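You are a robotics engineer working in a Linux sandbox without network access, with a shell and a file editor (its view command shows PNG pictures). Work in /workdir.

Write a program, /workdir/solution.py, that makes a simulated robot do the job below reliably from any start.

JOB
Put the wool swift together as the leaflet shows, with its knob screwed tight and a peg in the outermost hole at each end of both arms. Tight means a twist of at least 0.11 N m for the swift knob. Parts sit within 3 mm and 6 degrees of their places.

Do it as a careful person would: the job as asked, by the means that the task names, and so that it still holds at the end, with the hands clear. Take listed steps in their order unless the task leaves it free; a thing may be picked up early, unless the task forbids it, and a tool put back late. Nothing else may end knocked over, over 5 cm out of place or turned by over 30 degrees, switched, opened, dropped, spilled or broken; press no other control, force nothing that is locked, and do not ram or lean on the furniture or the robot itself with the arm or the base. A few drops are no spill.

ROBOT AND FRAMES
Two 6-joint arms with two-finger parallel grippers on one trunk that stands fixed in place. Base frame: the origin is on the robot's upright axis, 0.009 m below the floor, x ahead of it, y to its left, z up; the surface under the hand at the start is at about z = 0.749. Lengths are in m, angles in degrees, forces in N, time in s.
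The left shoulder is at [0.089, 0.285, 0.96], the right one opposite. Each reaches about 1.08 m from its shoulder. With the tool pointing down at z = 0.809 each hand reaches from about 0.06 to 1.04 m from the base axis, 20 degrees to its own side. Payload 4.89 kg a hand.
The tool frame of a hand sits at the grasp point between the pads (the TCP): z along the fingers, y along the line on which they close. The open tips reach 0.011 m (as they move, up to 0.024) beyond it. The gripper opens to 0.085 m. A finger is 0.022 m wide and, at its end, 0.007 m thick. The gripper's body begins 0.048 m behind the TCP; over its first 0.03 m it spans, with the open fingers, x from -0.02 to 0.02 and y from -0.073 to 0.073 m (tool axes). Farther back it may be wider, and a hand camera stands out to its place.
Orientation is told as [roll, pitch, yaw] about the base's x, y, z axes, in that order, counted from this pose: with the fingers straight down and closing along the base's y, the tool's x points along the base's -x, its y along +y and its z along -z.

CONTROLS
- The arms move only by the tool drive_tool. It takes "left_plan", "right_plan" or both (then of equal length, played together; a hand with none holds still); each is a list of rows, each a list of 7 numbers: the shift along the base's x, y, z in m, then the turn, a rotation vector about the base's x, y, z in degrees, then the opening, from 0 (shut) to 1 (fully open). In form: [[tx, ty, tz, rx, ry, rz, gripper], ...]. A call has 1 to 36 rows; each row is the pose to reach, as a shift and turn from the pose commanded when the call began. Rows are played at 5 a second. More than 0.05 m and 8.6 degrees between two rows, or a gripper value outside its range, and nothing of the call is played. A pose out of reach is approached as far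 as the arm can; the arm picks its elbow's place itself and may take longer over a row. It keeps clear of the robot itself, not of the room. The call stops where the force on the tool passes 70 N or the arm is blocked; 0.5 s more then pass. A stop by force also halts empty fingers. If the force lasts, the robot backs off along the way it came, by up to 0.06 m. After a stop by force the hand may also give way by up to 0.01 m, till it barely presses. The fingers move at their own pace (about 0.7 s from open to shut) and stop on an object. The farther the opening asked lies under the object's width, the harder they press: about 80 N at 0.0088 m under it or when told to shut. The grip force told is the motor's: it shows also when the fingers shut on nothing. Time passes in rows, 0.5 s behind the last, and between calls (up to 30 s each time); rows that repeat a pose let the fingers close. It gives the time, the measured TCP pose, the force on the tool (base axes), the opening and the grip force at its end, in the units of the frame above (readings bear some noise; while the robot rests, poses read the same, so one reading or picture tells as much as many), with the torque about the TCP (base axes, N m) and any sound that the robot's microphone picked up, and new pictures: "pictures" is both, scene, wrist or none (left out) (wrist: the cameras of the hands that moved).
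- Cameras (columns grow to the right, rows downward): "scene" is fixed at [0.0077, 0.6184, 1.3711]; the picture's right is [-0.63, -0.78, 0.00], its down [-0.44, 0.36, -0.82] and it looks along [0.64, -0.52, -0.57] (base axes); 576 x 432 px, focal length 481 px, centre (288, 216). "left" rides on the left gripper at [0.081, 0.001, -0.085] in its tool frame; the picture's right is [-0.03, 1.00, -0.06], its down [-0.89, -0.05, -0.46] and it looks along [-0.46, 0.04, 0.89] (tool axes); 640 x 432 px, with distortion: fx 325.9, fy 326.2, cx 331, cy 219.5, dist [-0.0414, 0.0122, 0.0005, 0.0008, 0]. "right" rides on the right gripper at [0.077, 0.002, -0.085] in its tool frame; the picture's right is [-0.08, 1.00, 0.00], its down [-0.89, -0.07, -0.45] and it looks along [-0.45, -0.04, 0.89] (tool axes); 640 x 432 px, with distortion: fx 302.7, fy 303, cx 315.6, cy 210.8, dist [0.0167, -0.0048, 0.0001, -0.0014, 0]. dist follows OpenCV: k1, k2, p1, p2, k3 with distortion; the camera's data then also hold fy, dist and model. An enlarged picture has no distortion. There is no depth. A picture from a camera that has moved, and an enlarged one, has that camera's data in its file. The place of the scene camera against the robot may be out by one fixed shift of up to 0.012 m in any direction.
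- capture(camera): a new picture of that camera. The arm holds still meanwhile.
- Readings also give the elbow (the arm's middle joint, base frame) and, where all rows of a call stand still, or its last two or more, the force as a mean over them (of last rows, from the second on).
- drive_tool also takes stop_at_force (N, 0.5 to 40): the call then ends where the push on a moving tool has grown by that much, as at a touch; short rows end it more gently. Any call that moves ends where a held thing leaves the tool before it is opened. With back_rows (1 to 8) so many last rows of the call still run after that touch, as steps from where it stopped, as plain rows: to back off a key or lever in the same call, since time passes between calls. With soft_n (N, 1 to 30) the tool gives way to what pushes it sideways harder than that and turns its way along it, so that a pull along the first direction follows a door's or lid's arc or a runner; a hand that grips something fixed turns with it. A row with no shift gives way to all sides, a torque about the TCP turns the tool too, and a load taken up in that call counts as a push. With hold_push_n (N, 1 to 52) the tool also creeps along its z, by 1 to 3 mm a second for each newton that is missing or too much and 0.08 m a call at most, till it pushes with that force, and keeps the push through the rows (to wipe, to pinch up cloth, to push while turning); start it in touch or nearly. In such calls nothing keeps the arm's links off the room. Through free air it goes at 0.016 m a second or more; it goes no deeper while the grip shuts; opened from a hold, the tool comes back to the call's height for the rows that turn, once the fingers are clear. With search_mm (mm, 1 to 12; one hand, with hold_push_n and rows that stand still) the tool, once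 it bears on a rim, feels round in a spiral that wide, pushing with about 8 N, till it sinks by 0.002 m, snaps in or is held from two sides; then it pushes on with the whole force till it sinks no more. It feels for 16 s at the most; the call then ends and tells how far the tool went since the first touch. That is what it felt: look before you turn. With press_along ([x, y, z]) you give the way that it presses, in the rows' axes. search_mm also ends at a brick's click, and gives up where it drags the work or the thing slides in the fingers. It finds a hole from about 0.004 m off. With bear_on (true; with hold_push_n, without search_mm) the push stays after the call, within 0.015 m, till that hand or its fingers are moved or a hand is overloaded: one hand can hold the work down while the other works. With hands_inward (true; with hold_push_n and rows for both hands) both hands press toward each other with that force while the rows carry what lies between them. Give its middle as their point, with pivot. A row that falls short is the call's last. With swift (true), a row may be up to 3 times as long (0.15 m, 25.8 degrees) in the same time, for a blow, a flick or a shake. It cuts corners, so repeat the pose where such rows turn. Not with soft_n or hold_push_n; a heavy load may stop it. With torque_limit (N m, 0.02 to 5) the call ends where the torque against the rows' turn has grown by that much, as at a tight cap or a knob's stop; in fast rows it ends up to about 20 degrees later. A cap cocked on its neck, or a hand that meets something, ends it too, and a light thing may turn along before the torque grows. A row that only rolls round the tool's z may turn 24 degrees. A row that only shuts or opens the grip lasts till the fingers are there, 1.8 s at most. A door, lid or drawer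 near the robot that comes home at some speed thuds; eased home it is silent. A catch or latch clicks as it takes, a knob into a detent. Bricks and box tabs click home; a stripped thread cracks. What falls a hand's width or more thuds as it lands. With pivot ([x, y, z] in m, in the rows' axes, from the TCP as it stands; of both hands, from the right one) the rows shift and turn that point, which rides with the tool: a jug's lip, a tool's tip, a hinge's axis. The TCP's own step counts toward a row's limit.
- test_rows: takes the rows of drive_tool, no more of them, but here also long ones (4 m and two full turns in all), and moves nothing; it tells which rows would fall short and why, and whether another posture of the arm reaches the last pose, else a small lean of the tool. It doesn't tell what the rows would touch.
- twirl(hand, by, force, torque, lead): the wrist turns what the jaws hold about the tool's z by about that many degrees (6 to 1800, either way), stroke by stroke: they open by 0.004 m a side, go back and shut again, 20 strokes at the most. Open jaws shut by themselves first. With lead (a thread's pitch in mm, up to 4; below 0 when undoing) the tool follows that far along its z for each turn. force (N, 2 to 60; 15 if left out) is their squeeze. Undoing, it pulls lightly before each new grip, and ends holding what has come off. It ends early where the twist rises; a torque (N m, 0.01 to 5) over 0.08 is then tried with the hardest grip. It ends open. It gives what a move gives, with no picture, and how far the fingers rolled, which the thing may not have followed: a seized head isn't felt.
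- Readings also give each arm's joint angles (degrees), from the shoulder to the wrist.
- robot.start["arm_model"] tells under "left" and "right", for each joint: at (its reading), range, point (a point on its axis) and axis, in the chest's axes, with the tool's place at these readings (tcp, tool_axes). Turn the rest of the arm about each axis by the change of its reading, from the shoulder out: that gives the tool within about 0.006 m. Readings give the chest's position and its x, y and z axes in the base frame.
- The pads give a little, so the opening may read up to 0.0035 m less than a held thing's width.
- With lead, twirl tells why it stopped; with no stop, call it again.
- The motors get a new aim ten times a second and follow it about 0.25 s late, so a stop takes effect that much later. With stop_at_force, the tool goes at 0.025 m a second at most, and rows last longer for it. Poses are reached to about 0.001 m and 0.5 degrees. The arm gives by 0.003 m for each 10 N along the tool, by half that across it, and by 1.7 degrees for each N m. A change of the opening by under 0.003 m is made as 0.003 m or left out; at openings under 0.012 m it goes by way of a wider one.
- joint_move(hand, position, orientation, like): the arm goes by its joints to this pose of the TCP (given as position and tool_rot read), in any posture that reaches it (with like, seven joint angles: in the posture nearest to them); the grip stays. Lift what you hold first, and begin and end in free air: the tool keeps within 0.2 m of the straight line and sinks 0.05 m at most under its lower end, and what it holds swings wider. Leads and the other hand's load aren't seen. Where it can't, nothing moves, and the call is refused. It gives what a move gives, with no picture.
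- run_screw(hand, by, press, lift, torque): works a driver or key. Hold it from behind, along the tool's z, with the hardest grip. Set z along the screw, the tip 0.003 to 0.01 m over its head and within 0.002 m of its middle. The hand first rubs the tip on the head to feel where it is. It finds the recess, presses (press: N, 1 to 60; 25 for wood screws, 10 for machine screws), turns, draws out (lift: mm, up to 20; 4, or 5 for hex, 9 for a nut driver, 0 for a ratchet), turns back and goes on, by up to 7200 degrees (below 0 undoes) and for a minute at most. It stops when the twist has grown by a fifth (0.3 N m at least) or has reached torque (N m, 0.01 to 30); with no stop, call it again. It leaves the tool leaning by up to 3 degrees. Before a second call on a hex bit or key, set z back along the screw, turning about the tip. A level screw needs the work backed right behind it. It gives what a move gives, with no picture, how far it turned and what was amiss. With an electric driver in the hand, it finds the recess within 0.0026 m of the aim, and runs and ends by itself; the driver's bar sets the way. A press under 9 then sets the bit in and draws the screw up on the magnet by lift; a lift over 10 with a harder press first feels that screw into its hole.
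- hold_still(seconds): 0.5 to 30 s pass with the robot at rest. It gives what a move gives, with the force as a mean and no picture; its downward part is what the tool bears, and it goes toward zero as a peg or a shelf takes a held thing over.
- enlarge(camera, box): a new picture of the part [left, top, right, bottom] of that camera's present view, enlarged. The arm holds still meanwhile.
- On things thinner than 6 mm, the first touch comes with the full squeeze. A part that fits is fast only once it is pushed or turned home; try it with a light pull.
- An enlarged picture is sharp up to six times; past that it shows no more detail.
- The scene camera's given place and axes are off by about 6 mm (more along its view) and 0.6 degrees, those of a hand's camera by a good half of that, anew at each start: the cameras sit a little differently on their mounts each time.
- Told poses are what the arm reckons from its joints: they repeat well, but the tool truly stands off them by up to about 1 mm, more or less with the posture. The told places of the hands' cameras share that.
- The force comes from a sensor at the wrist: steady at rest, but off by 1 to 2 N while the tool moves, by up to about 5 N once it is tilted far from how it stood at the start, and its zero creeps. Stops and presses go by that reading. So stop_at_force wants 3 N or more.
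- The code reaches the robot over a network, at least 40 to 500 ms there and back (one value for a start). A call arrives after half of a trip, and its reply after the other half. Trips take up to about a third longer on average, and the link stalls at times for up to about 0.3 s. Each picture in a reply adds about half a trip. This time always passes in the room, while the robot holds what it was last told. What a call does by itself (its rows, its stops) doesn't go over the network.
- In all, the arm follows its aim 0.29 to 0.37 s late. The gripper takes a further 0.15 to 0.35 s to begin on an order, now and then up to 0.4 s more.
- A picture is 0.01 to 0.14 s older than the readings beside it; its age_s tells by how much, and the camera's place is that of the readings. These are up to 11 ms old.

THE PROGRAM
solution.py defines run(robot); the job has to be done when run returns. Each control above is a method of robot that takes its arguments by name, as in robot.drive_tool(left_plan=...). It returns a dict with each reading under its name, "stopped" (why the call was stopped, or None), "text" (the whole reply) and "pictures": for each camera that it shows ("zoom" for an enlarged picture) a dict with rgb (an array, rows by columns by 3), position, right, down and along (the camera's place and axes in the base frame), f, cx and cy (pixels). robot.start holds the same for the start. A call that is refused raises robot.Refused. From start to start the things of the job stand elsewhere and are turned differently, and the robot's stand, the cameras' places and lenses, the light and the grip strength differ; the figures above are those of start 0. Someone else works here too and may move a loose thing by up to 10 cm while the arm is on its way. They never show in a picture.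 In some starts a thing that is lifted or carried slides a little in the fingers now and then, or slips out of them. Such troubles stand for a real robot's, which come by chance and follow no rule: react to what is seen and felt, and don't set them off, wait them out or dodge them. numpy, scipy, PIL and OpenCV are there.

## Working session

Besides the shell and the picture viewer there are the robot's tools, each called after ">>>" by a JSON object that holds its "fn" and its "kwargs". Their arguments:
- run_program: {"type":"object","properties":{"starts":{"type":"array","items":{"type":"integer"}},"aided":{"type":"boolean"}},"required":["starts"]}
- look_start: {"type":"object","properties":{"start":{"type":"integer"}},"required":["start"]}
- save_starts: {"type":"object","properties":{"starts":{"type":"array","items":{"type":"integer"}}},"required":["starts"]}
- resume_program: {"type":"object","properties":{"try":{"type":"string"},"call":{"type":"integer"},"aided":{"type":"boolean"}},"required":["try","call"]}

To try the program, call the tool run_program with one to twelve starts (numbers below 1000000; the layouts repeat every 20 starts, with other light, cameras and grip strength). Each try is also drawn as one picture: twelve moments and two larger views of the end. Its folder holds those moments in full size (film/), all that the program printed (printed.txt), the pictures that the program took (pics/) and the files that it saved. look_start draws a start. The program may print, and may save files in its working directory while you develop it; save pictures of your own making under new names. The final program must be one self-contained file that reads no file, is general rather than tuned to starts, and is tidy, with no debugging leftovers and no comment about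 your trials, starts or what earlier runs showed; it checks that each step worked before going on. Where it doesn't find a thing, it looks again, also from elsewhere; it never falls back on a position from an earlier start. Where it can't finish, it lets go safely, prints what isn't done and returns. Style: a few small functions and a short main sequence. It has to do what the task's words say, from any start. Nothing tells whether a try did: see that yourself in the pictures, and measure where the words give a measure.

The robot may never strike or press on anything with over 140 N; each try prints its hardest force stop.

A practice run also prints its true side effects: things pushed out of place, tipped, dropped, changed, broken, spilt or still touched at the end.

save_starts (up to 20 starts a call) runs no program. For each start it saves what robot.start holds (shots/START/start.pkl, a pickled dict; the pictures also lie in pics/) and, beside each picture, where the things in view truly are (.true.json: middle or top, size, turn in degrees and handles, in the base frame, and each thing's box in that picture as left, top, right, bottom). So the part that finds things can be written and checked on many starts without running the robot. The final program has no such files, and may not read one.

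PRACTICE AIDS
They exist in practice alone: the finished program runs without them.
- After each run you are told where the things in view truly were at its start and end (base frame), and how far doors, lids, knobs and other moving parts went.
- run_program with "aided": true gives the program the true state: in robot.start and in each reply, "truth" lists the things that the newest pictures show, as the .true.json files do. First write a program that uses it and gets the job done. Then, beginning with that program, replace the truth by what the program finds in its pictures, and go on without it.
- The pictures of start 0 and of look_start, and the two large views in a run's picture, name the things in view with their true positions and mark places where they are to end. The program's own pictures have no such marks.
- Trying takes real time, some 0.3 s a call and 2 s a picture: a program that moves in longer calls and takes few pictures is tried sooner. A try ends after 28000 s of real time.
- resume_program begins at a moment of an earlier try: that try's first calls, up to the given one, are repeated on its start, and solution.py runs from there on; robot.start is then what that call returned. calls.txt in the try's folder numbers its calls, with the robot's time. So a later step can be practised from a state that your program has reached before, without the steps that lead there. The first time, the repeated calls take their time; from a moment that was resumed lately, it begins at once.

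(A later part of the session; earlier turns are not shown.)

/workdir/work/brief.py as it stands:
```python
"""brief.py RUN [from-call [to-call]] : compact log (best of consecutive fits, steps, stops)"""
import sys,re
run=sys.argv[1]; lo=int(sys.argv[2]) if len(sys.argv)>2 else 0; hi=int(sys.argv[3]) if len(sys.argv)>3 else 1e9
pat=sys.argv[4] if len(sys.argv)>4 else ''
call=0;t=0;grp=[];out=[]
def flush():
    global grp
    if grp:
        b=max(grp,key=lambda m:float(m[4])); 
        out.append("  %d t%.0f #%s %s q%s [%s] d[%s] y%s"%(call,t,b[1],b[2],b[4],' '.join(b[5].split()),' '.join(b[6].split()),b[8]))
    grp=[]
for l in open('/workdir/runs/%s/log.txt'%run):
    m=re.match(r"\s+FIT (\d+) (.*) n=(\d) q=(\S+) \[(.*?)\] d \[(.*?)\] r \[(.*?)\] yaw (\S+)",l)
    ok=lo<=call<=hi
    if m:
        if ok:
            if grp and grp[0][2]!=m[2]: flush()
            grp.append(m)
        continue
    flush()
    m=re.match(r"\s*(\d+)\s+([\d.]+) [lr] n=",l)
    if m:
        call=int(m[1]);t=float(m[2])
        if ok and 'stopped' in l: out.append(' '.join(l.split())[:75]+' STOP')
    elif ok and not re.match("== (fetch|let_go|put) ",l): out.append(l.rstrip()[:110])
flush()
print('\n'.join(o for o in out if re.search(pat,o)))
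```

```bash
cd /workdir && python work/brief.py 054_start105 0 680 | grep -B7 "TROUBLE in [tf].*met something" | grep -v "TRUTH swift \(spin\|cross\|spacer\|peg\|knob\)\|== stand_up" | cut -c1-125 | head -24; echo; python work/brief.py 054_start107 655 900 'TROUBLE in (take|set_peg)|SOUND|DROP|== (set_peg|take|tip|put_in)|TRUTH swift peg \[.* ([5-9]|[0-9][0-9]) \[|peg q0.[5-9]|STOP' | cut -c1-125 | head -40
```

```text
  345 t697 #229 washer q0.18 [1.0039 -0.3238 0.7538] d[10.6 -2.4 0.2] y3.6
== find_fallen right fallen washer call 346
  349 t702 #251 washer q0.51 [1.0146 -0.3218 0.7604] d[-3.5 1.2 22.8] y-176.4
== take_fallen right washer 0 call 350
      TRUTH wool swift leaflet [1.031, -0.249, 0.859] -87.0 0 [0.734, 0.983]
354 726.1 r n=17 [ 0.9673 -0.3282 0.8462] [-0.1, 0.3, -172.7] w46.1 F [-0.9 STOP
!! TROUBLE in take_fallen the right hand met something on its way down
--
== locate washer washer call 443
  446 t927 #429 washer q0.18 [0.9598 -0.4341 0.7387] d[4.6 3.8 -0.] y0.0
== find_fallen right fallen washer call 447
  450 t934 #450 washer q0.73 [0.9531 -0.4265 0.7433] d[-1.3 -11.4 -6.4] y177.7
== take_fallen right washer 0 call 451
455 958.2 r n=17 [ 0.9478 -0.4266 0.8033] [-0.2, 0.1, -177.5] w46.1 F [0.1  STOP
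!! TROUBLE in take_fallen the right hand met something on its way down
--
  497 t1042 #539 washer q0.18 [0.9949 -0.4524 0.7452] d[-3.7 6.6 -4.1] y77.1
  MAP fallen washer [ 0.9688 -0.4435  0.7573] yaw 25 score 0.44
== find_fallen right fallen washer call 498
  501 t1055 #587 washer q0.52 [0.9529 -0.437 0.7446] d[-0.1 -0.2 -0.3] y177.1
== take_fallen right washer 0 call 502
506 1080.2 r n=17 [ 0.9482 -0.4375 0.8018] [0.0, 0.3, -179.0] w46.1 F [0.3  STOP
!! TROUBLE in take_fallen the right hand met something on its way down
--

  658 t1280 #224 peg q0.96 [0.6593 0.0425 0.9132] d[-9.2 -0.9 0.1] y-172.7
  661 t1284 #225 peg q0.95 [0.6592 0.0424 0.9132] d[-0.1 -0.1 0.] y7.3
      TRUTH swift peg [0.818, -0.01, 0.75] 57.0 89 [0.739, 0.762]
   SOUND thud
      TRUTH swift peg [0.818, -0.009, 0.75] 57.0 89 [0.738, 0.763]
DROP peg 5 [ 0.8138 -0.0169  1.0424]
!! TROUBLE in set_peg the peg slipped out of the fingers
  700 t1353 #226 peg q0.97 [0.6823 -0.2806 0.9135] d[10.3 0.2 -0.7] y4.0
  706 t1366 #229 peg q0.96 [0.6544 0.1038 0.9126] d[-11.4 1.9 -1.3] y4.0
== set_peg 3 call 725
  744 t1439 #309 peg q0.93 [0.9283 -0.3347 0.8609] d[-9.2 -10.1 0.3] y154.4
  747 t1444 #310 peg q0.92 [0.9285 -0.335 0.8609] d[0.3 -0.2 0.] y-25.6
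  757 t1467 #317 peg q0.82 [0.8612 -0.0763 0.9592] d[-0.7 -0.3 -0.3] y93.6
      TRUTH swift peg [0.665, -0.315, 0.75] -33.0 89 [0.738, 0.763]
      TRUTH swift peg [0.936, 0.095, 0.755] -158.0 85 [0.738, 0.771]
== set_peg 4 call 782
      TRUTH swift peg [0.949, 0.105, 0.75] 26.0 89 [0.738, 0.762]
   SOUND thud
  786 t1506 #345 peg q0.90 [0.8651 -0.0401 0.751] d[0.9 -1.6 2.1] y146.8
== take_fallen right peg 0 call 787
      TRUTH swift peg [0.82, -0.006, 0.75] 56.0 89 [0.738, 0.763]
== tip_over right 90 right call 792
      TRUTH swift peg [0.82, -0.006, 0.965] 56.0 89 [0.953, 0.978]
      TRUTH swift peg [0.744, -0.527, 0.966] -15.0 89 [0.953, 0.978]
      TRUTH swift peg [0.744, -0.527, 0.789] -16.0 89 [0.776, 0.802]
      TRUTH swift peg [0.744, -0.526, 0.75] -16.0 89 [0.738, 0.763]
      TRUTH swift peg [0.742, -0.526, 0.75] -15.0 89 [0.739, 0.762]
  801 t1553 #353 peg q0.72 [0.7284 -0.5801 0.7511] d[1. 1.4 -0.9] y74.9
== take_fallen right peg 35 call 802
      TRUTH swift peg [0.742, -0.526, 0.75] -15.0 89 [0.738, 0.762]
== put_in_block right call 807
      TRUTH swift peg [0.742, -0.526, 1.015] -15.0 89 [1.004, 1.027]
      TRUTH swift peg [0.83, -0.322, 0.999] -98.0 54 [0.958, 1.04]
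      TRUTH swift peg [0.811, -0.111, 0.999] -98.0 54 [0.958, 1.04]
  814 t1594 #358 peg q0.91 [0.8331 -0.2171 0.9058] d[0.3 -0.4 -0.5] y-81.4
822 1607.7 r n=12 [ 0.836 -0.2356 0.8404] [0.6, 54.3, -80.4] w13.2 F [-1.2  STOP
  827 t1616 #362 peg q0.91 [0.833 -0.2165 0.8611] d[-0.4 0.1 0.] y-81.2
  830 t1622 #363 peg q0.91 [0.8328 -0.2164 0.8611] d[-0.2 -0.2 0.] y-81.2
!! TROUBLE in set_peg an arm's hole was not seen where it should be
  847 t1662 #377 peg q0.84 [0.8323 -0.2158 0.9018] d[-0.5 -0.3 -4.1] y-81.1
```

```bash
cd /workdir && wc -l src/*.py && cat src/a_head.py src/d_map.py
```

```text
   88 src/a_head.py
  141 src/b_shapes.py
  134 src/c_fit.py
  127 src/d_map.py
  197 src/e_hand.py
  247 src/f_bench.py
  223 src/g_handling.py
  120 src/g_zfallen.py
  219 src/h_job.py
   70 src/z_debug.py
 1566 total
"""Put the wool swift together: feet, spacer, washer, arms, washer, knob and four pegs.

The hand cameras map the table. Each part is measured by fitting its outline to close-ups, where
it lies and again in the fingers, and is then lowered under a force guard. Units: m, degrees, N.
"""
from contextlib import suppress
from dataclasses import dataclass, replace
from functools import partial
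from itertools import cycle, product, takewhile

import cv2
import numpy as np
from scipy import ndimage
from scipy.optimize import least_squares
from scipy.spatial import cKDTree
from scipy.spatial.transform import Rotation

MM = 0.001
UP = np.array([0.0, 0.0, 1.0])
FULL_OPENING = 0.085
FINGER_TIP = 0.024      # how far the tips reach beyond the TCP
FINGER_GAP = 0.008      # left between a thing and each opened finger
PITCH = 1.25 * MM       # of the spindle's thread
LEAN = 35               # how far a hand on the table can lean to its camera's side
TIGHT = 0.25            # N m, well over the twist asked for

# The kit's proportions in mm; the cameras measure its actual scale. Length, width and height:
SIZES = {
    "spindle foot": (260, 44, 20), "cross foot": (260, 44, 20), "spindle": (8, 8, 72),
    "lower arm": (420, 32, 16), "upper arm": (420, 32, 16), "arm end": (40, 32, 16), "inner hole": (40, 32, 16),
    "peg block": (200, 50, 23), "block end": (50, 50, 23), "washer rest": (110, 44, 8),
    "spacer": (40, 40, 34), "fallen spacer": (40, 34, 40), "washer": (32, 32, 5), "fallen washer": (32, 6, 25),
    "knob": (31, 31, 22), "fallen knob": (32, 24, 25), "peg": (16, 16, 95), "fallen peg": (110, 13, 15),
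}
BORE, TENON, INNER_CIRCLE, PEG_CIRCLE, WASHER_POST = 4.45, 15, 130, 190, 16
# Round things: their corners (radius, depth) from the top down, and the rims and walls that show.
PROFILES = {
    "spindle": ([(2.9, 0), (4, 1.2), (4, 10)], [0, 1], [1]),
    "spacer": ([(20, 0.9), (20, 33.5)], [0, 1], [0]),
    "washer": ([(16, 0.5), (16, 4.6)], [0, 1], []),
    "knob": ([(13.1, 0), (17, 3.2), (17, 16.2), (11, 18), (11, 22), (4, 22.01)], [0, 1, 2, 4, 5], []),
    "peg": ([(4, 0), (8.5, 5.1), (8.5, 11.4), (6.5, 16), (6.5, 85.5), (7.4, 88.8), (7.4, 95), (4, 95.01), (4, 109)],
            [0, 1, 6, 8], [1, 3, 5]),
}
# The angles from upright at which round parts may come to rest after a fall.
TILTS = {"washer": (0, 25, 50, 90), "spacer": (0, 90), "knob": (0, 90, 180), "peg": (75, 90, 105)}
FEET, ARMS = ("spindle foot", "cross foot"), ("lower arm", "upper arm")
BARS = FEET + ARMS
STACK = (*FEET, "spacer", "washer", *ARMS, "washer", "knob")


class Trouble(Exception):
    """A step did not work as it should."""


class Slip(Trouble):
    """A part has left the fingers."""


def wrap(angle, period=360):
    return (angle + period / 2) % period - period / 2


def spin(vector):
    return Rotation.from_rotvec(vector, degrees=True).as_matrix()


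def axes(roll, pitch, yaw):
    return Rotation.from_euler("xyz", [roll, pitch, yaw], degrees=True).as_matrix()


def heading(yaw):
    return spin(yaw * UP)[:, 0]


def bearing(vector):
    return np.degrees(np.arctan2(vector[1], vector[0]))


def span(vectors):
    """Level length."""
    return np.hypot(vectors[..., 0], vectors[..., 1])


def box_points(low, high, pitch=6 * MM):
    sides = [np.linspace(a, b, int(np.ceil((b - a) / pitch)) + 1) for a, b in zip(low, high)]
    return np.stack(np.meshgrid(*sides), -1).reshape(-1, 3)


# ---------------------------------------------------------------- the table from above

CELL = 2 * MM
GRID = np.dstack(np.meshgrid(np.arange(0.28, 1.12, CELL), np.arange(-0.84, 0.84, CELL), 0.0, indexing="ij"))


def table_colours(view, z, step=1):
    """The view laid on the level z, as log colours less the table's own, and a weight for each cell."""
    points = GRID[::step, ::step] + z * UP
    pixels, rays = view.project(points), points - view.eye
    seen = view.shows(pixels, 10)
    colours = np.log(sample(view.rgb, pixels) + np.float32(8))
    central = colours[seen & (span(points - GRID.mean((0, 1))) < 0.45)]
    greenest = central[np.argsort(central[:, 0] - central[:, 1])[:len(central) // 2]]
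    return colours - np.median(greenest, 0), seen * (rays[..., 2] / np.linalg.norm(rays, axis=2)) ** 12


def blend(layers, weights):
    return np.einsum("vij...,vij->ij...", layers, weights / (np.sum(weights, 0) + 1e-9))


def table_outline(red, seen):
    green = ndimage.binary_opening(seen & (red < 0.08), iterations=2)
    labels = ndimage.label(green)[0]
    areas = np.bincount(labels[green], minlength=1)
    cells = np.argwhere((areas >= 0.15 * areas.max())[labels])
    return cv2.fillConvexPoly(np.zeros(red.shape), cv2.convexHull(cells[:, ::-1]), 1) > 0


def parts_level(views):
    """The level at which the views of the things on the table agree best."""
    def disagreement(z):
        colours, weights = map(np.array, zip(*(table_colours(view, z, 3) for view in views)))
        reds, weights = colours[..., 0] - colours[..., 1], (weights > 0.01) * 1.0
        red = blend(reds, weights)
        table = ndimage.binary_erosion(table_outline(red, weights.any(0)), iterations=4)
        return blend(abs(reds - red), weights)[table].mean()
    return min(np.arange(0.72, 0.80, 0.004), key=disagreement)


def colour_layers(mosaic, table):
    """How far each cell has the colours of the kit. What is beyond the table counts as wood."""
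    def ramp(values, low, high):
        return np.clip((values - low) / (high - low), 0, 1)
    red, green, blue = np.moveaxis(mosaic, 2, 0)
    wood = ramp((red - blue) / np.clip(ndimage.maximum_filter(red - blue, 9), 0.3, 0.6), 0.35, 0.75)
    dark = ramp(-green, 0.05, 0.8)
    layers = {"wood": np.maximum(wood, ~table), "brown": wood * dark, "white": (1 - wood) * ramp(blue, 0, 0.8),
              "black": (1 - wood) * dark * ramp(red - green, 0, 0.12)}
    return {name: ndimage.gaussian_filter(layer, 0.7) for name, layer in layers.items()}


def template(kind):
    """How a thing shows from above: weighted groups of points (mm) in the map's layers."""
    half, side, _ = np.divide(SIZES[kind], 2)

    def grid(xs, ys):
        return np.array([(x, y, 0) for x in xs for y in ys])

    def circles(*shares):
        return np.concatenate([ring(share * half, 0, 16)[:, 0] for share in shares])
    colour = {"washer": "white", "knob": "black"}.get(kind.split()[-1], "brown")
    if kind == "washer":
        return [(colour, circles(0.55, 0.8), 1), (colour, circles(0.06, 1.2, 1.25, 1.3), -1)]
    if kind in ("spacer", "knob"):
        return [(colour, circles(0.45, 0.75), 1), (colour, circles(1.45), -1)]
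    along, across = np.linspace(-0.95, 0.95, 14) * half, np.array([-0.6, 0, 0.6]) * side
    body, beside = ("wood", -0.7) if colour == "brown" else (colour, -1.3)
    return [(body, grid(along, across), 1), (body, grid(along, (-side - 6, side + 6)), beside),
            (body, grid((4 - half, half - 4), across), 0.3), (body, grid((-4 - half, half + 4), across), -0.3),
            (colour, grid(along, across), -0.3 if kind in BARS else 0.3)]


def on_map(layer, places, points, yaw):
    """The layer's values at points that are turned by the yaw and laid round each of the places."""
    cells = ((places - GRID[0, 0]) / CELL)[:, None, 1::-1] + (points @ spin(yaw * UP).T / CELL)[:, 1::-1]
    return sample(layer, cells)[..., 0]


def outside(things, places, margin):
    """Those of the places that lie neither under nor over one of the things."""
    for thing in things:
        places = places[thing.distance(places) > margin]
    return places


class TableMap:
    """A mosaic of the table top at the height z, in which things are found by colour and outline."""

    def __init__(self, views, z, known_table=False):
        colours, weights = map(np.array, zip(*(table_colours(view, z + 0.015) for view in views)))
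        mosaic = blend(colours, weights)
        table = table_outline(mosaic[..., 0] - mosaic[..., 1], weights.any(0)) | known_table
        self.z, self.layers = z, colour_layers(mosaic, table)
        self.inland = ndimage.distance_transform_edt(ndimage.binary_erosion(table)) * CELL
        smooth = ndimage.gaussian_filter(colours, (0, 1, 1, 0))
        edges = np.linalg.norm(np.hypot(*np.gradient(smooth, axis=(1, 2))), axis=3) > 0.05
        agreed = blend(ndimage.maximum_filter(edges, (1, 9, 9)), (weights > 0) * 1.0) > 0.7
        self.busy = GRID[::2, ::2][((agreed | (self.layers["wood"] > 0.5)) & (self.inland > 0.02))[::2, ::2]]

    def clutter(self, things):
        """Points that fill whatever else stands on the table, such as the leaflet."""
        mask = np.zeros(GRID[::2, ::2].shape[:2], bool)
        mask[tuple(np.rint((outside(things, self.busy, 0.03) - GRID[0, 0]) / CELL / 2).astype(int).T[:2])] = True
        mask = ndimage.binary_opening(ndimage.binary_closing(mask, iterations=2), np.ones((8, 8)))
        return (GRID[::2, ::2][mask, None] + np.arange(self.z, self.z + 0.15, 0.015)[:, None] * UP).reshape(-1, 3)

    def find(self, kind, places, scales, known=()):
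        """The best match for this kind of thing near one of the places, apart from the known things."""
        groups, (length, width, height) = template(kind), SIZES[kind]
        unknown = np.all([thing.distance(GRID) > 0.002 + 0.3 * np.clip(thing.pos[2] - self.z - 0.025, 0, 0.06)
                          for thing in known], 0)
        layers = {name: layer * unknown for name, layer in self.layers.items()}

        def match(yaw, scale):
            scores = sum(weight * on_map(layers[layer], places, points * scale * MM, yaw).mean(1)
                         for layer, points, weight in groups)
            return scores.max(), np.argmax(scores), yaw, scale
        trials = product(range(0, 180, 4 if length > width else 180), scales[:1])
        for reach, turn in ((0.15 * length * MM, 1.0), (0.004, 0.3), (0, 0)):
            self.score, index, yaw, scale = max(match(*trial) for trial in trials)
            thing = Thing(kind, places[index], spin(yaw * UP), scale)
            places = thing.placed(box_points((-reach, -0.004, 0), (reach, 0.004, 0), CELL))
            trials = product(yaw + turn * np.arange(-3, 4), scales)
        return thing.raised(self.z + height * thing.mm)
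```

```bash
cd /workdir && cat src/e_hand.py src/f_bench.py
```

```text
# ---------------------------------------------------------------- hands

LENS = np.array([-0.08, 0.0, 0.085])    # roughly, in the tool's axes, whose z is taken to point up
WRIST = 0.242                           # behind the TCP


class Hand:
    """An arm with its gripper and camera, and the thing that it holds."""

    def __init__(self, robot, side):
        self.robot, self.side = robot, side
        self.shoulder = np.add(robot.start["arm_model"][side]["point"][0], robot.start["chest position"])
        self.sign = np.sign(self.shoulder[1])
        self.mount, self.opening, self.shut, self.held = np.zeros(6), FULL_OPENING, False, None
        self.read(robot.start)
        self.first_tool, self.first_view = self.tool, View(robot.start["pictures"][side], self.mount)

    def read(self, reply):
        pos, rot, self.width, self.force, self.torque = (np.array(reply[f"{self.side}_{name}"]) for name in (
            "position", "tool_rot", "width", "ft_force", "wrist_torque"))
        tool = Thing("tool", pos, axes(*rot))
        self.held, self.tool = self.held and self.held.moved_with(self.tool, tool), tool

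    def spare_reach(self, places, axis=UP):
        """How much farther out than these places the tool could go."""
        wrist = places + WRIST * axis - self.shoulder
        lean = np.arctan2(np.sum((axis * wrist)[..., :2], -1) / span(wrist), axis[..., 2])
        reach = np.sqrt(0.817 ** 2 - (wrist[..., 2] + 0.1 * np.sin(lean)) ** 2) + 0.1 * np.cos(lean)
        return np.hypot(reach, 0.133) - 0.006 - span(wrist)

    def easy_yaw(self, pos):
        """The tool's yaw at this place with the wrist in the middle of its range."""
        out = pos - self.shoulder
        return bearing(out) + self.sign * np.degrees(np.arcsin(0.133 / span(out)))

    def coordinates(self, tool):
        roll, pitch, yaw = Rotation.from_matrix(tool.rot).as_euler("xyz", degrees=True)
        middle = self.easy_yaw(tool.pos)
        return np.array([*tool.pos, roll, pitch, middle + np.clip(wrap(yaw - middle), -174, 174)])

    def drive(self, rows, **options):
        """Play rows of shifts and turns, and tell whether they were stopped."""
        plan = [[*map(float, row), 0 if self.shut else float(self.opening / FULL_OPENING)] for row in rows]
        reply = self.robot.drive_tool(**{f"{self.side}_plan": plan}, **options)
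        self.read(reply)
        if self.held and (self.width < 0.7 * self.held.size[1] or "left the tool" in str(reply["stopped"])):
            lost, self.held = self.held, None
            raise Slip(f"the {lost.kind} slipped out of the fingers")
        return bool(reply["stopped"])

    def way_to(self, tool, step):
        """The straight way to a pose, bent inwards where it would lead out of reach."""
        start, end = self.coordinates(self.tool), self.coordinates(tool)
        count = int(max(np.linalg.norm((end - start)[:3]) / step, np.linalg.norm((end - start)[3:]) / 7.5)) + 1
        way = np.linspace(start, end, count + 1)[[*range(count + 1), count]]
        out = (way[1:, :3] - self.shoulder) * (1, 1, 0)
        spare = self.spare_reach(way[1:, :3], Rotation.from_euler("xyz", way[1:, 3:], degrees=True).apply(UP))
        way[1:, :3] += out * (np.minimum(spare, 0) / span(out))[:, None]
        return way

    def sweep(self, tool):
        """Points that the gripper and its load pass on the way to a pose."""
        points = box_points((-0.1, -0.05, 0), (0.01, 0.05, 0), 0.02)
        if self.held:
            points = np.vstack([points, self.tool.local(self.held.bulk())])
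        return np.array([row[:3] + points @ axes(*row[3:]).T for row in self.way_to(tool, 0.02)])

    def go(self, tool, step=0.04, **options):
        way = self.way_to(tool, step)
        per_call = 36 if np.ptp(way[:, 5]) < 160 else 20
        for first in range(0, len(way) - 1, per_call):
            leg = way[first:first + per_call + 1]
            turns = Rotation.from_euler("xyz", leg[:, 3:], degrees=True)
            rows = np.hstack([leg[:, :3] - leg[0, :3], (turns * turns[0].inv()).as_rotvec(degrees=True)])
            if self.drive(rows[1:], **options):
                if "stop_at_force" not in options:
                    raise Trouble(f"the {self.side} hand was blocked")
                return True
            if np.linalg.norm(self.tool.pos - leg[-1, :3]) > 0.02:
                raise Trouble(f"the {self.side} hand did not get where it should")
        return False

    def feel_to(self, tool, force=5, step=0.003):
        """Move slowly to a pose, and tell whether something was touched on the way."""
        return self.go(tool, step, stop_at_force=force)

    def swing(self, angle, about, step, **options):
        """Turn about an upright axis through a point."""
        angles = np.linspace(0, angle, int(abs(angle) / step) + 2)[1:]
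        pivot = ((about - self.tool.pos) * (1, 1, 0)).tolist()
        return self.drive(np.outer(angles, np.eye(6)[5]), pivot=pivot, **options)

    def aim(self, target, tolerance):
        """Shift the held thing till its lower end is over the point that target() gives.

        The arm lands a little off each time and leaves out very small moves, so each correction goes
        by way of a step aside. Lastly it is told to be where it is, or it may yet jump on the way down.
        """
        for count in range(1, 30):
            miss = (target() - self.held.base) * (1, 1, 0)
            if span(miss) + 0.5 * MM / count < tolerance:
                self.drive([(*(miss / count - miss), 0, 0, 0)])
                return
            self.drive([(*(miss / count + (aside, 0, 0)), 0, 0, 0) for aside in (0.006, 0.006, 0, 0)])

    def shut_on(self, thing):
        """Grip a thing. The pads square it up between them, but leave its pitch as it is."""
        self.shut = True
        self.drive(np.zeros((4, 6)))
        if abs(self.width - thing.size[1]) > 4.5 * MM:
            raise Trouble(f"the fingers did not close on the {thing.kind}")
        pitch = bearing(thing.rot[:, 2] @ self.tool.rot[:, (2, 0)])
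        place = self.tool.placed(self.tool.local(thing.pos) * (1, 0, 1))
        self.held = replace(thing, pos=place, rot=self.tool.rot @ axes(0, pitch, 0))

    def release(self):
        self.shut, self.held = False, None
        self.drive(np.zeros((4, 6)))

    def bringing(self, goal):
        """The tool's pose that brings the held thing to the goal."""
        return self.tool.moved_with(self.held, goal)

    def rise(self, z):
        if self.tool.pos[2] < z - 0.003:
            self.go(self.tool.raised(z - self.tool.pos[2]), 0.025)

    def park(self):
        home = Thing("tool", np.array([0.42, 0.6 * self.sign, 1.08]), np.eye(3))
        if np.linalg.norm(home.pos - self.tool.pos) > 0.02:
            self.rise(1.03)
            self.go(home)

    def look(self, thing):
        """A close-up of a thing."""
        frames = {"spindle": (0, 15), "peg": (32, 41), "fallen peg": (8, 65), **dict.fromkeys(BARS, (8, 50))}
        depth, radius = frames.get(thing.kind, (8, 35))
        point = self.first_tool.placed(self.tool.local(thing.placed(-depth * MM * UP)))
        middle = np.array(self.first_view.rgb.shape[1::-1]) / 2
        half = middle * np.clip(radius * self.first_view.pixels_per_mm(point) / middle[1], 1 / 6, 1)
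        centre = np.clip(self.first_view.project(point), half, 2 * middle - half)
        box = [int(value) for value in (*(centre - half), *(centre + half))]
        return View(self.robot.enlarge(camera=self.side, box=box)["pictures"]["zoom"], self.mount)

    def overview(self):
        """The camera's whole picture, down to where the fingers begin."""
        view = View(self.robot.capture(camera=self.side)["pictures"][self.side], self.mount)
        tips = self.tool.placed(np.array([(-0.012, y, -0.015) for y in (-0.05, 0.05)]))
        view.rgb = view.rgb[:int(view.project(tips)[:, 1].min())]
        return view


def grip_pose(thing):
    """The tool as it holds a thing across its y axis."""
    tip_height = {"washer": -1, "spacer": 12, "knob": 4.5}.get(thing.kind, 3.5) * MM
    height = -12 * MM if thing.kind == "peg" else FINGER_TIP + tip_height - thing.size[2]
    return Thing("tool", thing.placed(np.array([43 * (thing.kind in BARS) * thing.mm, 0, height])), thing.rot)


def gripper_bulk(tool, thing):
    """Points that fill the gripper as it is opened round a thing, the camera with its line of sight, and the wrist."""
    half = thing.size[1] / 2 + FINGER_GAP
    boxes = [((-0.011, -half - 0.008, -FINGER_TIP), (0.011, half + 0.008, 0.014)),
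             ((-0.015, -half - 0.026, 0.02), (0.015, half + 0.026, 0.048)),
             ((-0.02, -0.07, 0.055), (0.02, 0.07, 0.08)), ((-0.11, -0.03, 0.068), (-0.06, 0.03, 0.09)),
             ((-0.038, -0.04, 0.1), (0.038, 0.04, 0.18)), ((-0.08, -0.11, 0.22), (0.08, 0.11, 0.26))]
    points = tool.placed(np.concatenate([box_points(low, high, 0.011) for low, high in boxes]))
    return np.concatenate([points, np.linspace(thing.pos, tool.placed(LENS), 12)])


def viewpoint(point, rot, distance, side):
    """A tool pose from which the camera sees a point past the fingers, from that far above it."""
    return Thing("tool", point + rot @ (np.array([-0.3, side, 1]) * distance - LENS), rot)


def calibrate(hand, end):
    """Find how the camera sits on the hand from looks at an arm's end, and return that end."""
    views, pixels, values = [], [], np.zeros(9)

    def misses(trial):
        hand.mount[:] = trial[:6]
        hole = end.pos + trial[6:] * MM
        gaps = [(view.project(hole) - pixel) / view.pixels_per_mm(hole) for view, pixel in zip(views, pixels)]
        return np.concatenate([np.ravel(gaps) / 0.12, trial / (4, 4, 4, 0.4, 0.4, 0.4, 8, 8, 8)])
    for roll, yaw, distance, side in ((0, 0, 0.42, 0), (0, 0, 0.27, 0.6), (-25, 0, 0.29, 0), (0, 85, 0.24, 0),
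                                      (0, 0, 0.23, 0), (0, -85, 0.24, 0), (25, 0, 0.29, 0), (0, 0, 0.27, -0.6)):
        guess = replace(end, pos=end.pos + values[6:] * MM)
        hand.go(viewpoint(guess.pos, axes(roll, 0, yaw), distance, side))
        views.append(hand.look(guess))
        pixels.append(views[-1].project(measure(views[-1:], guess, shift=(6, 6, 0), turn=(0, 0, 1), scale=2).pos))
        values = least_squares(misses, values).x
    if abs(misses(values)[:-9]).max() > 10:
        hand.mount[:] = 0
        raise Trouble("the looks at an arm's end did not agree")
    return measure(views, guess, shift=(1, 1, 1), turn=(0, 0, 1), scale=2)


# ---------------------------------------------------------------- what lies where

class Bench:
    """The hands, the table, the things on it, and the parts that are already in the swift."""

    def __init__(self, robot):
        self.hands = [Hand(robot, "left"), Hand(robot, "right")]
        self.swift, self.loose, self.mistaken, self.tight = [], [], [], False
        self.level = self.scale = self.map = self.clutter = self.room = self.taken_from = None
        self.arm_turns = cycle((0, 40, 20, -20, -40))

    @property
    def spindle(self):
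        return self.swift[0].beside("spindle", z=SIZES["spindle"][2])

    @property
    def arms(self):
        return [part for part in self.swift if part.kind in ARMS]

    @property
    def peg_hand(self):
        return max(self.hands, key=lambda hand: hand.spare_reach(self.lying("peg block")[0].pos))

    def lying(self, *kinds):
        return [thing for thing in self.loose if thing.kind in kinds]

    def forget(self, thing):
        self.loose = [other for other in self.loose if other is not thing]

    def shift_swift(self, before, after, first=0):
        self.swift[first:] = [part.moved_with(before, after) for part in self.swift[first:]]

    def find(self, kind):
        """The best match on the map, in reach, that is neither a known thing nor an earlier mistake."""
        places = self.map.busy
        usable = np.max([hand.spare_reach(places + self.level * UP) for hand in self.hands], 0) > -0.05
        if self.swift:
            usable &= on_map(self.room, places, np.zeros((1, 3)), 0)[:, 0] > 0.015
        if not usable.any():
            raise Trouble(f"no {kind} was seen")
        known = [thing for thing in self.swift + self.loose if thing.kind == "washer" or "washer" not in kind]
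        known += [thing for thing in self.mistaken if thing.kind == kind]
        scales = [self.scale] if self.scale else np.arange(0.88, 1.14, 0.015)
        thing = self.map.find(kind, places[usable], scales, known)
        return thing.beside(kind, z=WASHER_POST * (kind == "washer"))


def overviews(hands, aside):
    """Pictures of the whole table."""
    views = []
    for hand in hands:
        hand.park()
    for hand in hands:
        for x, y, pitch in ((0.46, 0.45, 6), (0.46, 0.15, 6), (0.62, 0.15, 0),
                            (0.76, 0.15, -14), (0.76, 0.45, -14), (0.62, 0.45, 0)):
            hand.go(Thing("tool", np.array([x, y * hand.sign + aside, 1.14]), axes(0, pitch, 0)))
            views.append(hand.overview())
        hand.park()
    return views


def take_bearings(bench, views):
    """Calibrate both cameras, which also gives the table's height and the kit's scale."""
    bench.level = parts_level(views) - 0.01
    bench.map = TableMap(views, bench.level)
    bench.loose = []
    for kind in ARMS:
        bench.loose.append(bench.find(kind))
    ends, seen = [end for arm in bench.loose for end in arm_ends(arm)], []
    for hand in bench.hands:
        seen.append(calibrate(hand, min(ends, key=lambda end: abs(hand.spare_reach(end.pos) - 0.3))))
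        hand.park()
    bench.level, bench.scale = np.mean([(end.base[2], end.scale) for end in seen], 0)


def find_parts(bench):
    """Find the parts that are not yet in the swift, and what they stand on. The plainest come first."""
    order = (*ARMS, *FEET, "peg block", "washer", "spacer", "knob")
    blocks, bench.loose = bench.lying("peg block"), bench.lying("washer rest")
    for kind in sorted((*STACK[len(bench.swift):], "peg block"), key=order.index):
        thing = bench.find(kind)
        unmoved = [block for block in blocks if kind == block.kind and span(block.pos - thing.pos) < 0.035]
        bench.loose += unmoved or [thing]
        if len(bench.lying("washer")) == 2 and not bench.lying("washer rest"):
            one, other = (washer.pos for washer in bench.lying("washer"))
            rest = Thing("washer rest", (one + other) / 2, spin(bearing(one - other) * UP), bench.scale)
            bench.loose.append(rest.standing_at(bench.level))
    block = bench.lying("peg block")[0]
    bench.loose += [block.beside("peg", x, SIZES["peg"][2]).turned(30) for x in (-75, -25, 25, 75)]


def follow_arms(bench, views):
    """Find how far the arms on the swift have turned."""
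    for arm in bench.arms[:1]:
        found = TableMap(views, arm.base[2]).find(arm.kind, arm.pos * [(1, 1, 0)], [bench.scale])
        bench.shift_swift(arm, arm.turned(wrap(found.yaw - arm.yaw, 180 / len(bench.arms))), STACK.index(arm.kind))


def survey(bench, aside):
    """Map the table anew. The pictures are taken so far aside from their usual places."""
    views = overviews(bench.hands, aside)
    if not bench.scale:
        take_bearings(bench, views)
    bench.map = TableMap(views, bench.level, bench.map.inland > 0.01)
    if len(bench.swift) == 1:
        bench.swift.clear()
    follow_arms(bench, views)
    find_parts(bench)
    bench.mistaken.clear()
    if not bench.swift:
        bench.clutter = bench.map.clutter(bench.loose)
        distances = cKDTree(bench.clutter).query(GRID + bench.level * UP, distance_upper_bound=0.3)[0]
        bench.room = np.minimum(distances, 0.3)


def peg_in(hole):
    return hole.beside("peg", z=SIZES["peg"][2])


def arm_ends(arm):
    return [arm.turned(angle).beside("arm end", PEG_CIRCLE) for angle in (0, 180)]


# ---------------------------------------------------------------- planning

def ways_round(thing):
    """The turns of a thing that make no difference to it and suit the fingers."""
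    step = {"spacer": 15, "washer": 15, "knob": 45}.get(thing.kind, 180)
    return [replace(thing, rot=thing.rot @ spin(angle * UP)) for angle in range(0, 360, step)]


def strain(hand, tool):
    """How awkward a pose is for the arm and its wrist. Leaning towards the shoulder brings the forearm low."""
    spare = hand.spare_reach(tool.pos + 0.03 * UP, tool.rot[:, 2])
    wrist = abs(wrap(tool.yaw - hand.easy_yaw(tool.pos)))
    inward = -tool.rot[:, 2] @ heading(hand.easy_yaw(tool.pos))
    return max(0, 2 - 200 * spare) ** 2 + max(0, wrist - 155) - spare + wrist / 300 + 5 * max(0, inward)


def awkwardness(bench, part):
    """A function that rates a hand's hold on the part, in some pose, by the room round it and the strain."""
    others = [thing.bulk() for thing in bench.swift + bench.loose if thing is not part]
    others += [bench.spindle.bulk()] if bench.swift else []
    obstacles = cKDTree(np.concatenate([bench.clutter, *others]))

    def cost(hand, pose, tool=None):
        tool = tool or grip_pose(pose)
        gaps = obstacles.query(gripper_bulk(tool, pose), distance_upper_bound=0.02)[0]
        return np.sum(np.clip(1 - gaps / 0.02, 0, 1) ** 3) + strain(hand, tool)
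    return cost


def clear_of_swift(bench, part, tool):
    """Whether the tool can take a part and lift it without touching the swift's arms, if they are above it."""
    body = cKDTree(gripper_bulk(tool, part)[:-12])
    return all(min(thing.distance(part.bulk()).min(), body.query(thing.bulk())[0].min()) > 0.004
               for thing in bench.swift if thing.kind in (*ARMS, "peg") and thing.base[2] > part.base[2] + 0.02)


def plan_grip(bench, part, seat=None):
    """The hand, and the ways round, in which a part is best taken and put on its seat."""
    cost = awkwardness(bench, part)
    plans = [(hand, *(min(ways_round(pose), key=partial(cost, hand)) for pose in (part, seat or part)))
             for hand in bench.hands]
    return min(plans, key=lambda plan: sum(cost(plan[0], way) for way in plan[1:]))


def seats(foot):
    """The place of each part of the stack, given the spindle foot."""
    tops = np.cumsum([SIZES[kind][2] * (kind not in (*FEET, "upper arm")) for kind in STACK])
    turns = {"cross foot": 90, "lower arm": 45, "upper arm": 135}
    return [foot.beside(kind, z=top).turned(turns.get(kind, 0)) for kind, top in zip(STACK, tops)]


def margins(bar):
    """The things that must not lie under or beside this bar of the swift, with the extra room that they need."""
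    if bar.kind in ARMS:
        wanted = {"upper arm": 0.005, "washer": 0.035, "knob": 0.035, "peg": 0.018}
    else:
        wanted = dict.fromkeys((*STACK[2:], "washer rest", "peg block"), 0) | {"cross foot": 0.008, "knob": 0.01}
    return {kind: margin for kind, margin in wanted.items() if kind != bar.kind and bar.kind in BARS}


def lack(room):
    """A cost that rises steeply as the room to spare runs out. Moving a part costs about 1."""
    return np.exp(2 - room / 0.006)


def crowding(room, places, bar):
    """For each place, the lack of room round the bar if it lay there."""
    axis = np.linspace(-0.5, 0.5, 25)[:, None] * (bar.size[0] - bar.size[1] / 2, 0, 0)
    return lack(on_map(room, places, axis, bar.yaw).min(1) - bar.size[1] / 2)


def best_pose(bench, part, hands, cost):
    """The pose of a part on the table that costs least, of those in reach of the hands."""
    places = np.vstack([part.pos, GRID[::4, ::4][bench.map.inland[::4, ::4] > 0.03] + part.pos[2] * UP])
    spare = np.min([hand.spare_reach(places + 0.15 * UP) for hand in hands], 0)
    places, spare, turns = places[spare > 0], spare[spare > 0], np.arange(-90, 90, 5)
    way = span(places - part.pos) + abs(turns[:, None]) / 500
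    costs = [cost(places, part.turned(turn)) for turn in turns] + lack(spare - 0.03) + way + (way > 0)
    turn, place = np.unravel_index(np.argmin(costs), costs.shape)
    if costs.min() > 300:
        raise Trouble(f"there is no room for the {part.kind}")
    return replace(part.turned(turns[turn]), pos=places[place])


def choose_site(bench, foot):
    """A pose for the spindle foot with room for the swift, its holes in reach and few parts in the way."""
    rooms = {thing: thing.distance(GRID) for thing in bench.loose}
    hand = bench.peg_hand

    def costs(places, pose):
        yield crowding(np.min([rooms[peg] for peg in bench.lying("peg")], 0) - 0.09, places, pose.beside("knob"))
        for bar in seats(pose):
            for thing in bench.lying(*margins(bar)):
                cost = crowding(rooms[thing] - margins(bar)[thing.kind], places, bar)
                yield np.minimum(cost, 1) if thing.kind in (*BARS, "spacer", "knob") else cost
            if bar.kind in FEET:
                yield crowding(np.minimum(bench.room, bench.map.inland + 0.015), places, bar)
            if bar.kind in ARMS:
                yield crowding(bench.room - 0.01, places, bar)
                yield from (lack(hand.spare_reach(places + end.raised(0.11).pos - pose.pos)) for end in arm_ends(bar))
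    return best_pose(bench, foot, bench.hands, lambda places, pose: sum(costs(places, pose)))


def in_the_way(bench, seat):
    return [thing for thing in bench.lying(*margins(seat)) if thing.kind in STACK
            and crowding(thing.distance(GRID) - margins(seat)[thing.kind], seat.pos[None], seat)[0] > 1.5]


def free_place(bench, part, hand, site):
    """The nearest pose for a part that is clear of all things and of the swift that is to stand on the site."""
    rooms = [thing.distance(GRID) - 0.01 for thing in bench.loose + bench.swift if thing is not part]
    rooms += [thing.distance(GRID) - 0.06 for thing in bench.lying("peg")]
    rooms += [bar.distance(GRID) - margins(bar)[part.kind] for bar in seats(site) if part.kind in margins(bar)]
    room = np.min([bench.room - 0.05, bench.map.inland + 0.005, *rooms], 0)
    return best_pose(bench, part, [hand], lambda places, pose: crowding(room, places, pose))


def open_place(bench, giver, taker):
    """The place in reach of one hand where another, or the same, has most room to lean."""
    places = GRID + bench.level * UP
    rooms = [thing.distance(places) - (thing.pos[2] - bench.level) for thing in bench.loose + bench.swift]
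    rooms += [bench.room - 0.18, bench.map.inland - 0.04, giver.spare_reach(places), taker.spare_reach(places) - 0.15]
    return places.reshape(-1, 3)[np.argmax(np.min(rooms, 0))]
```

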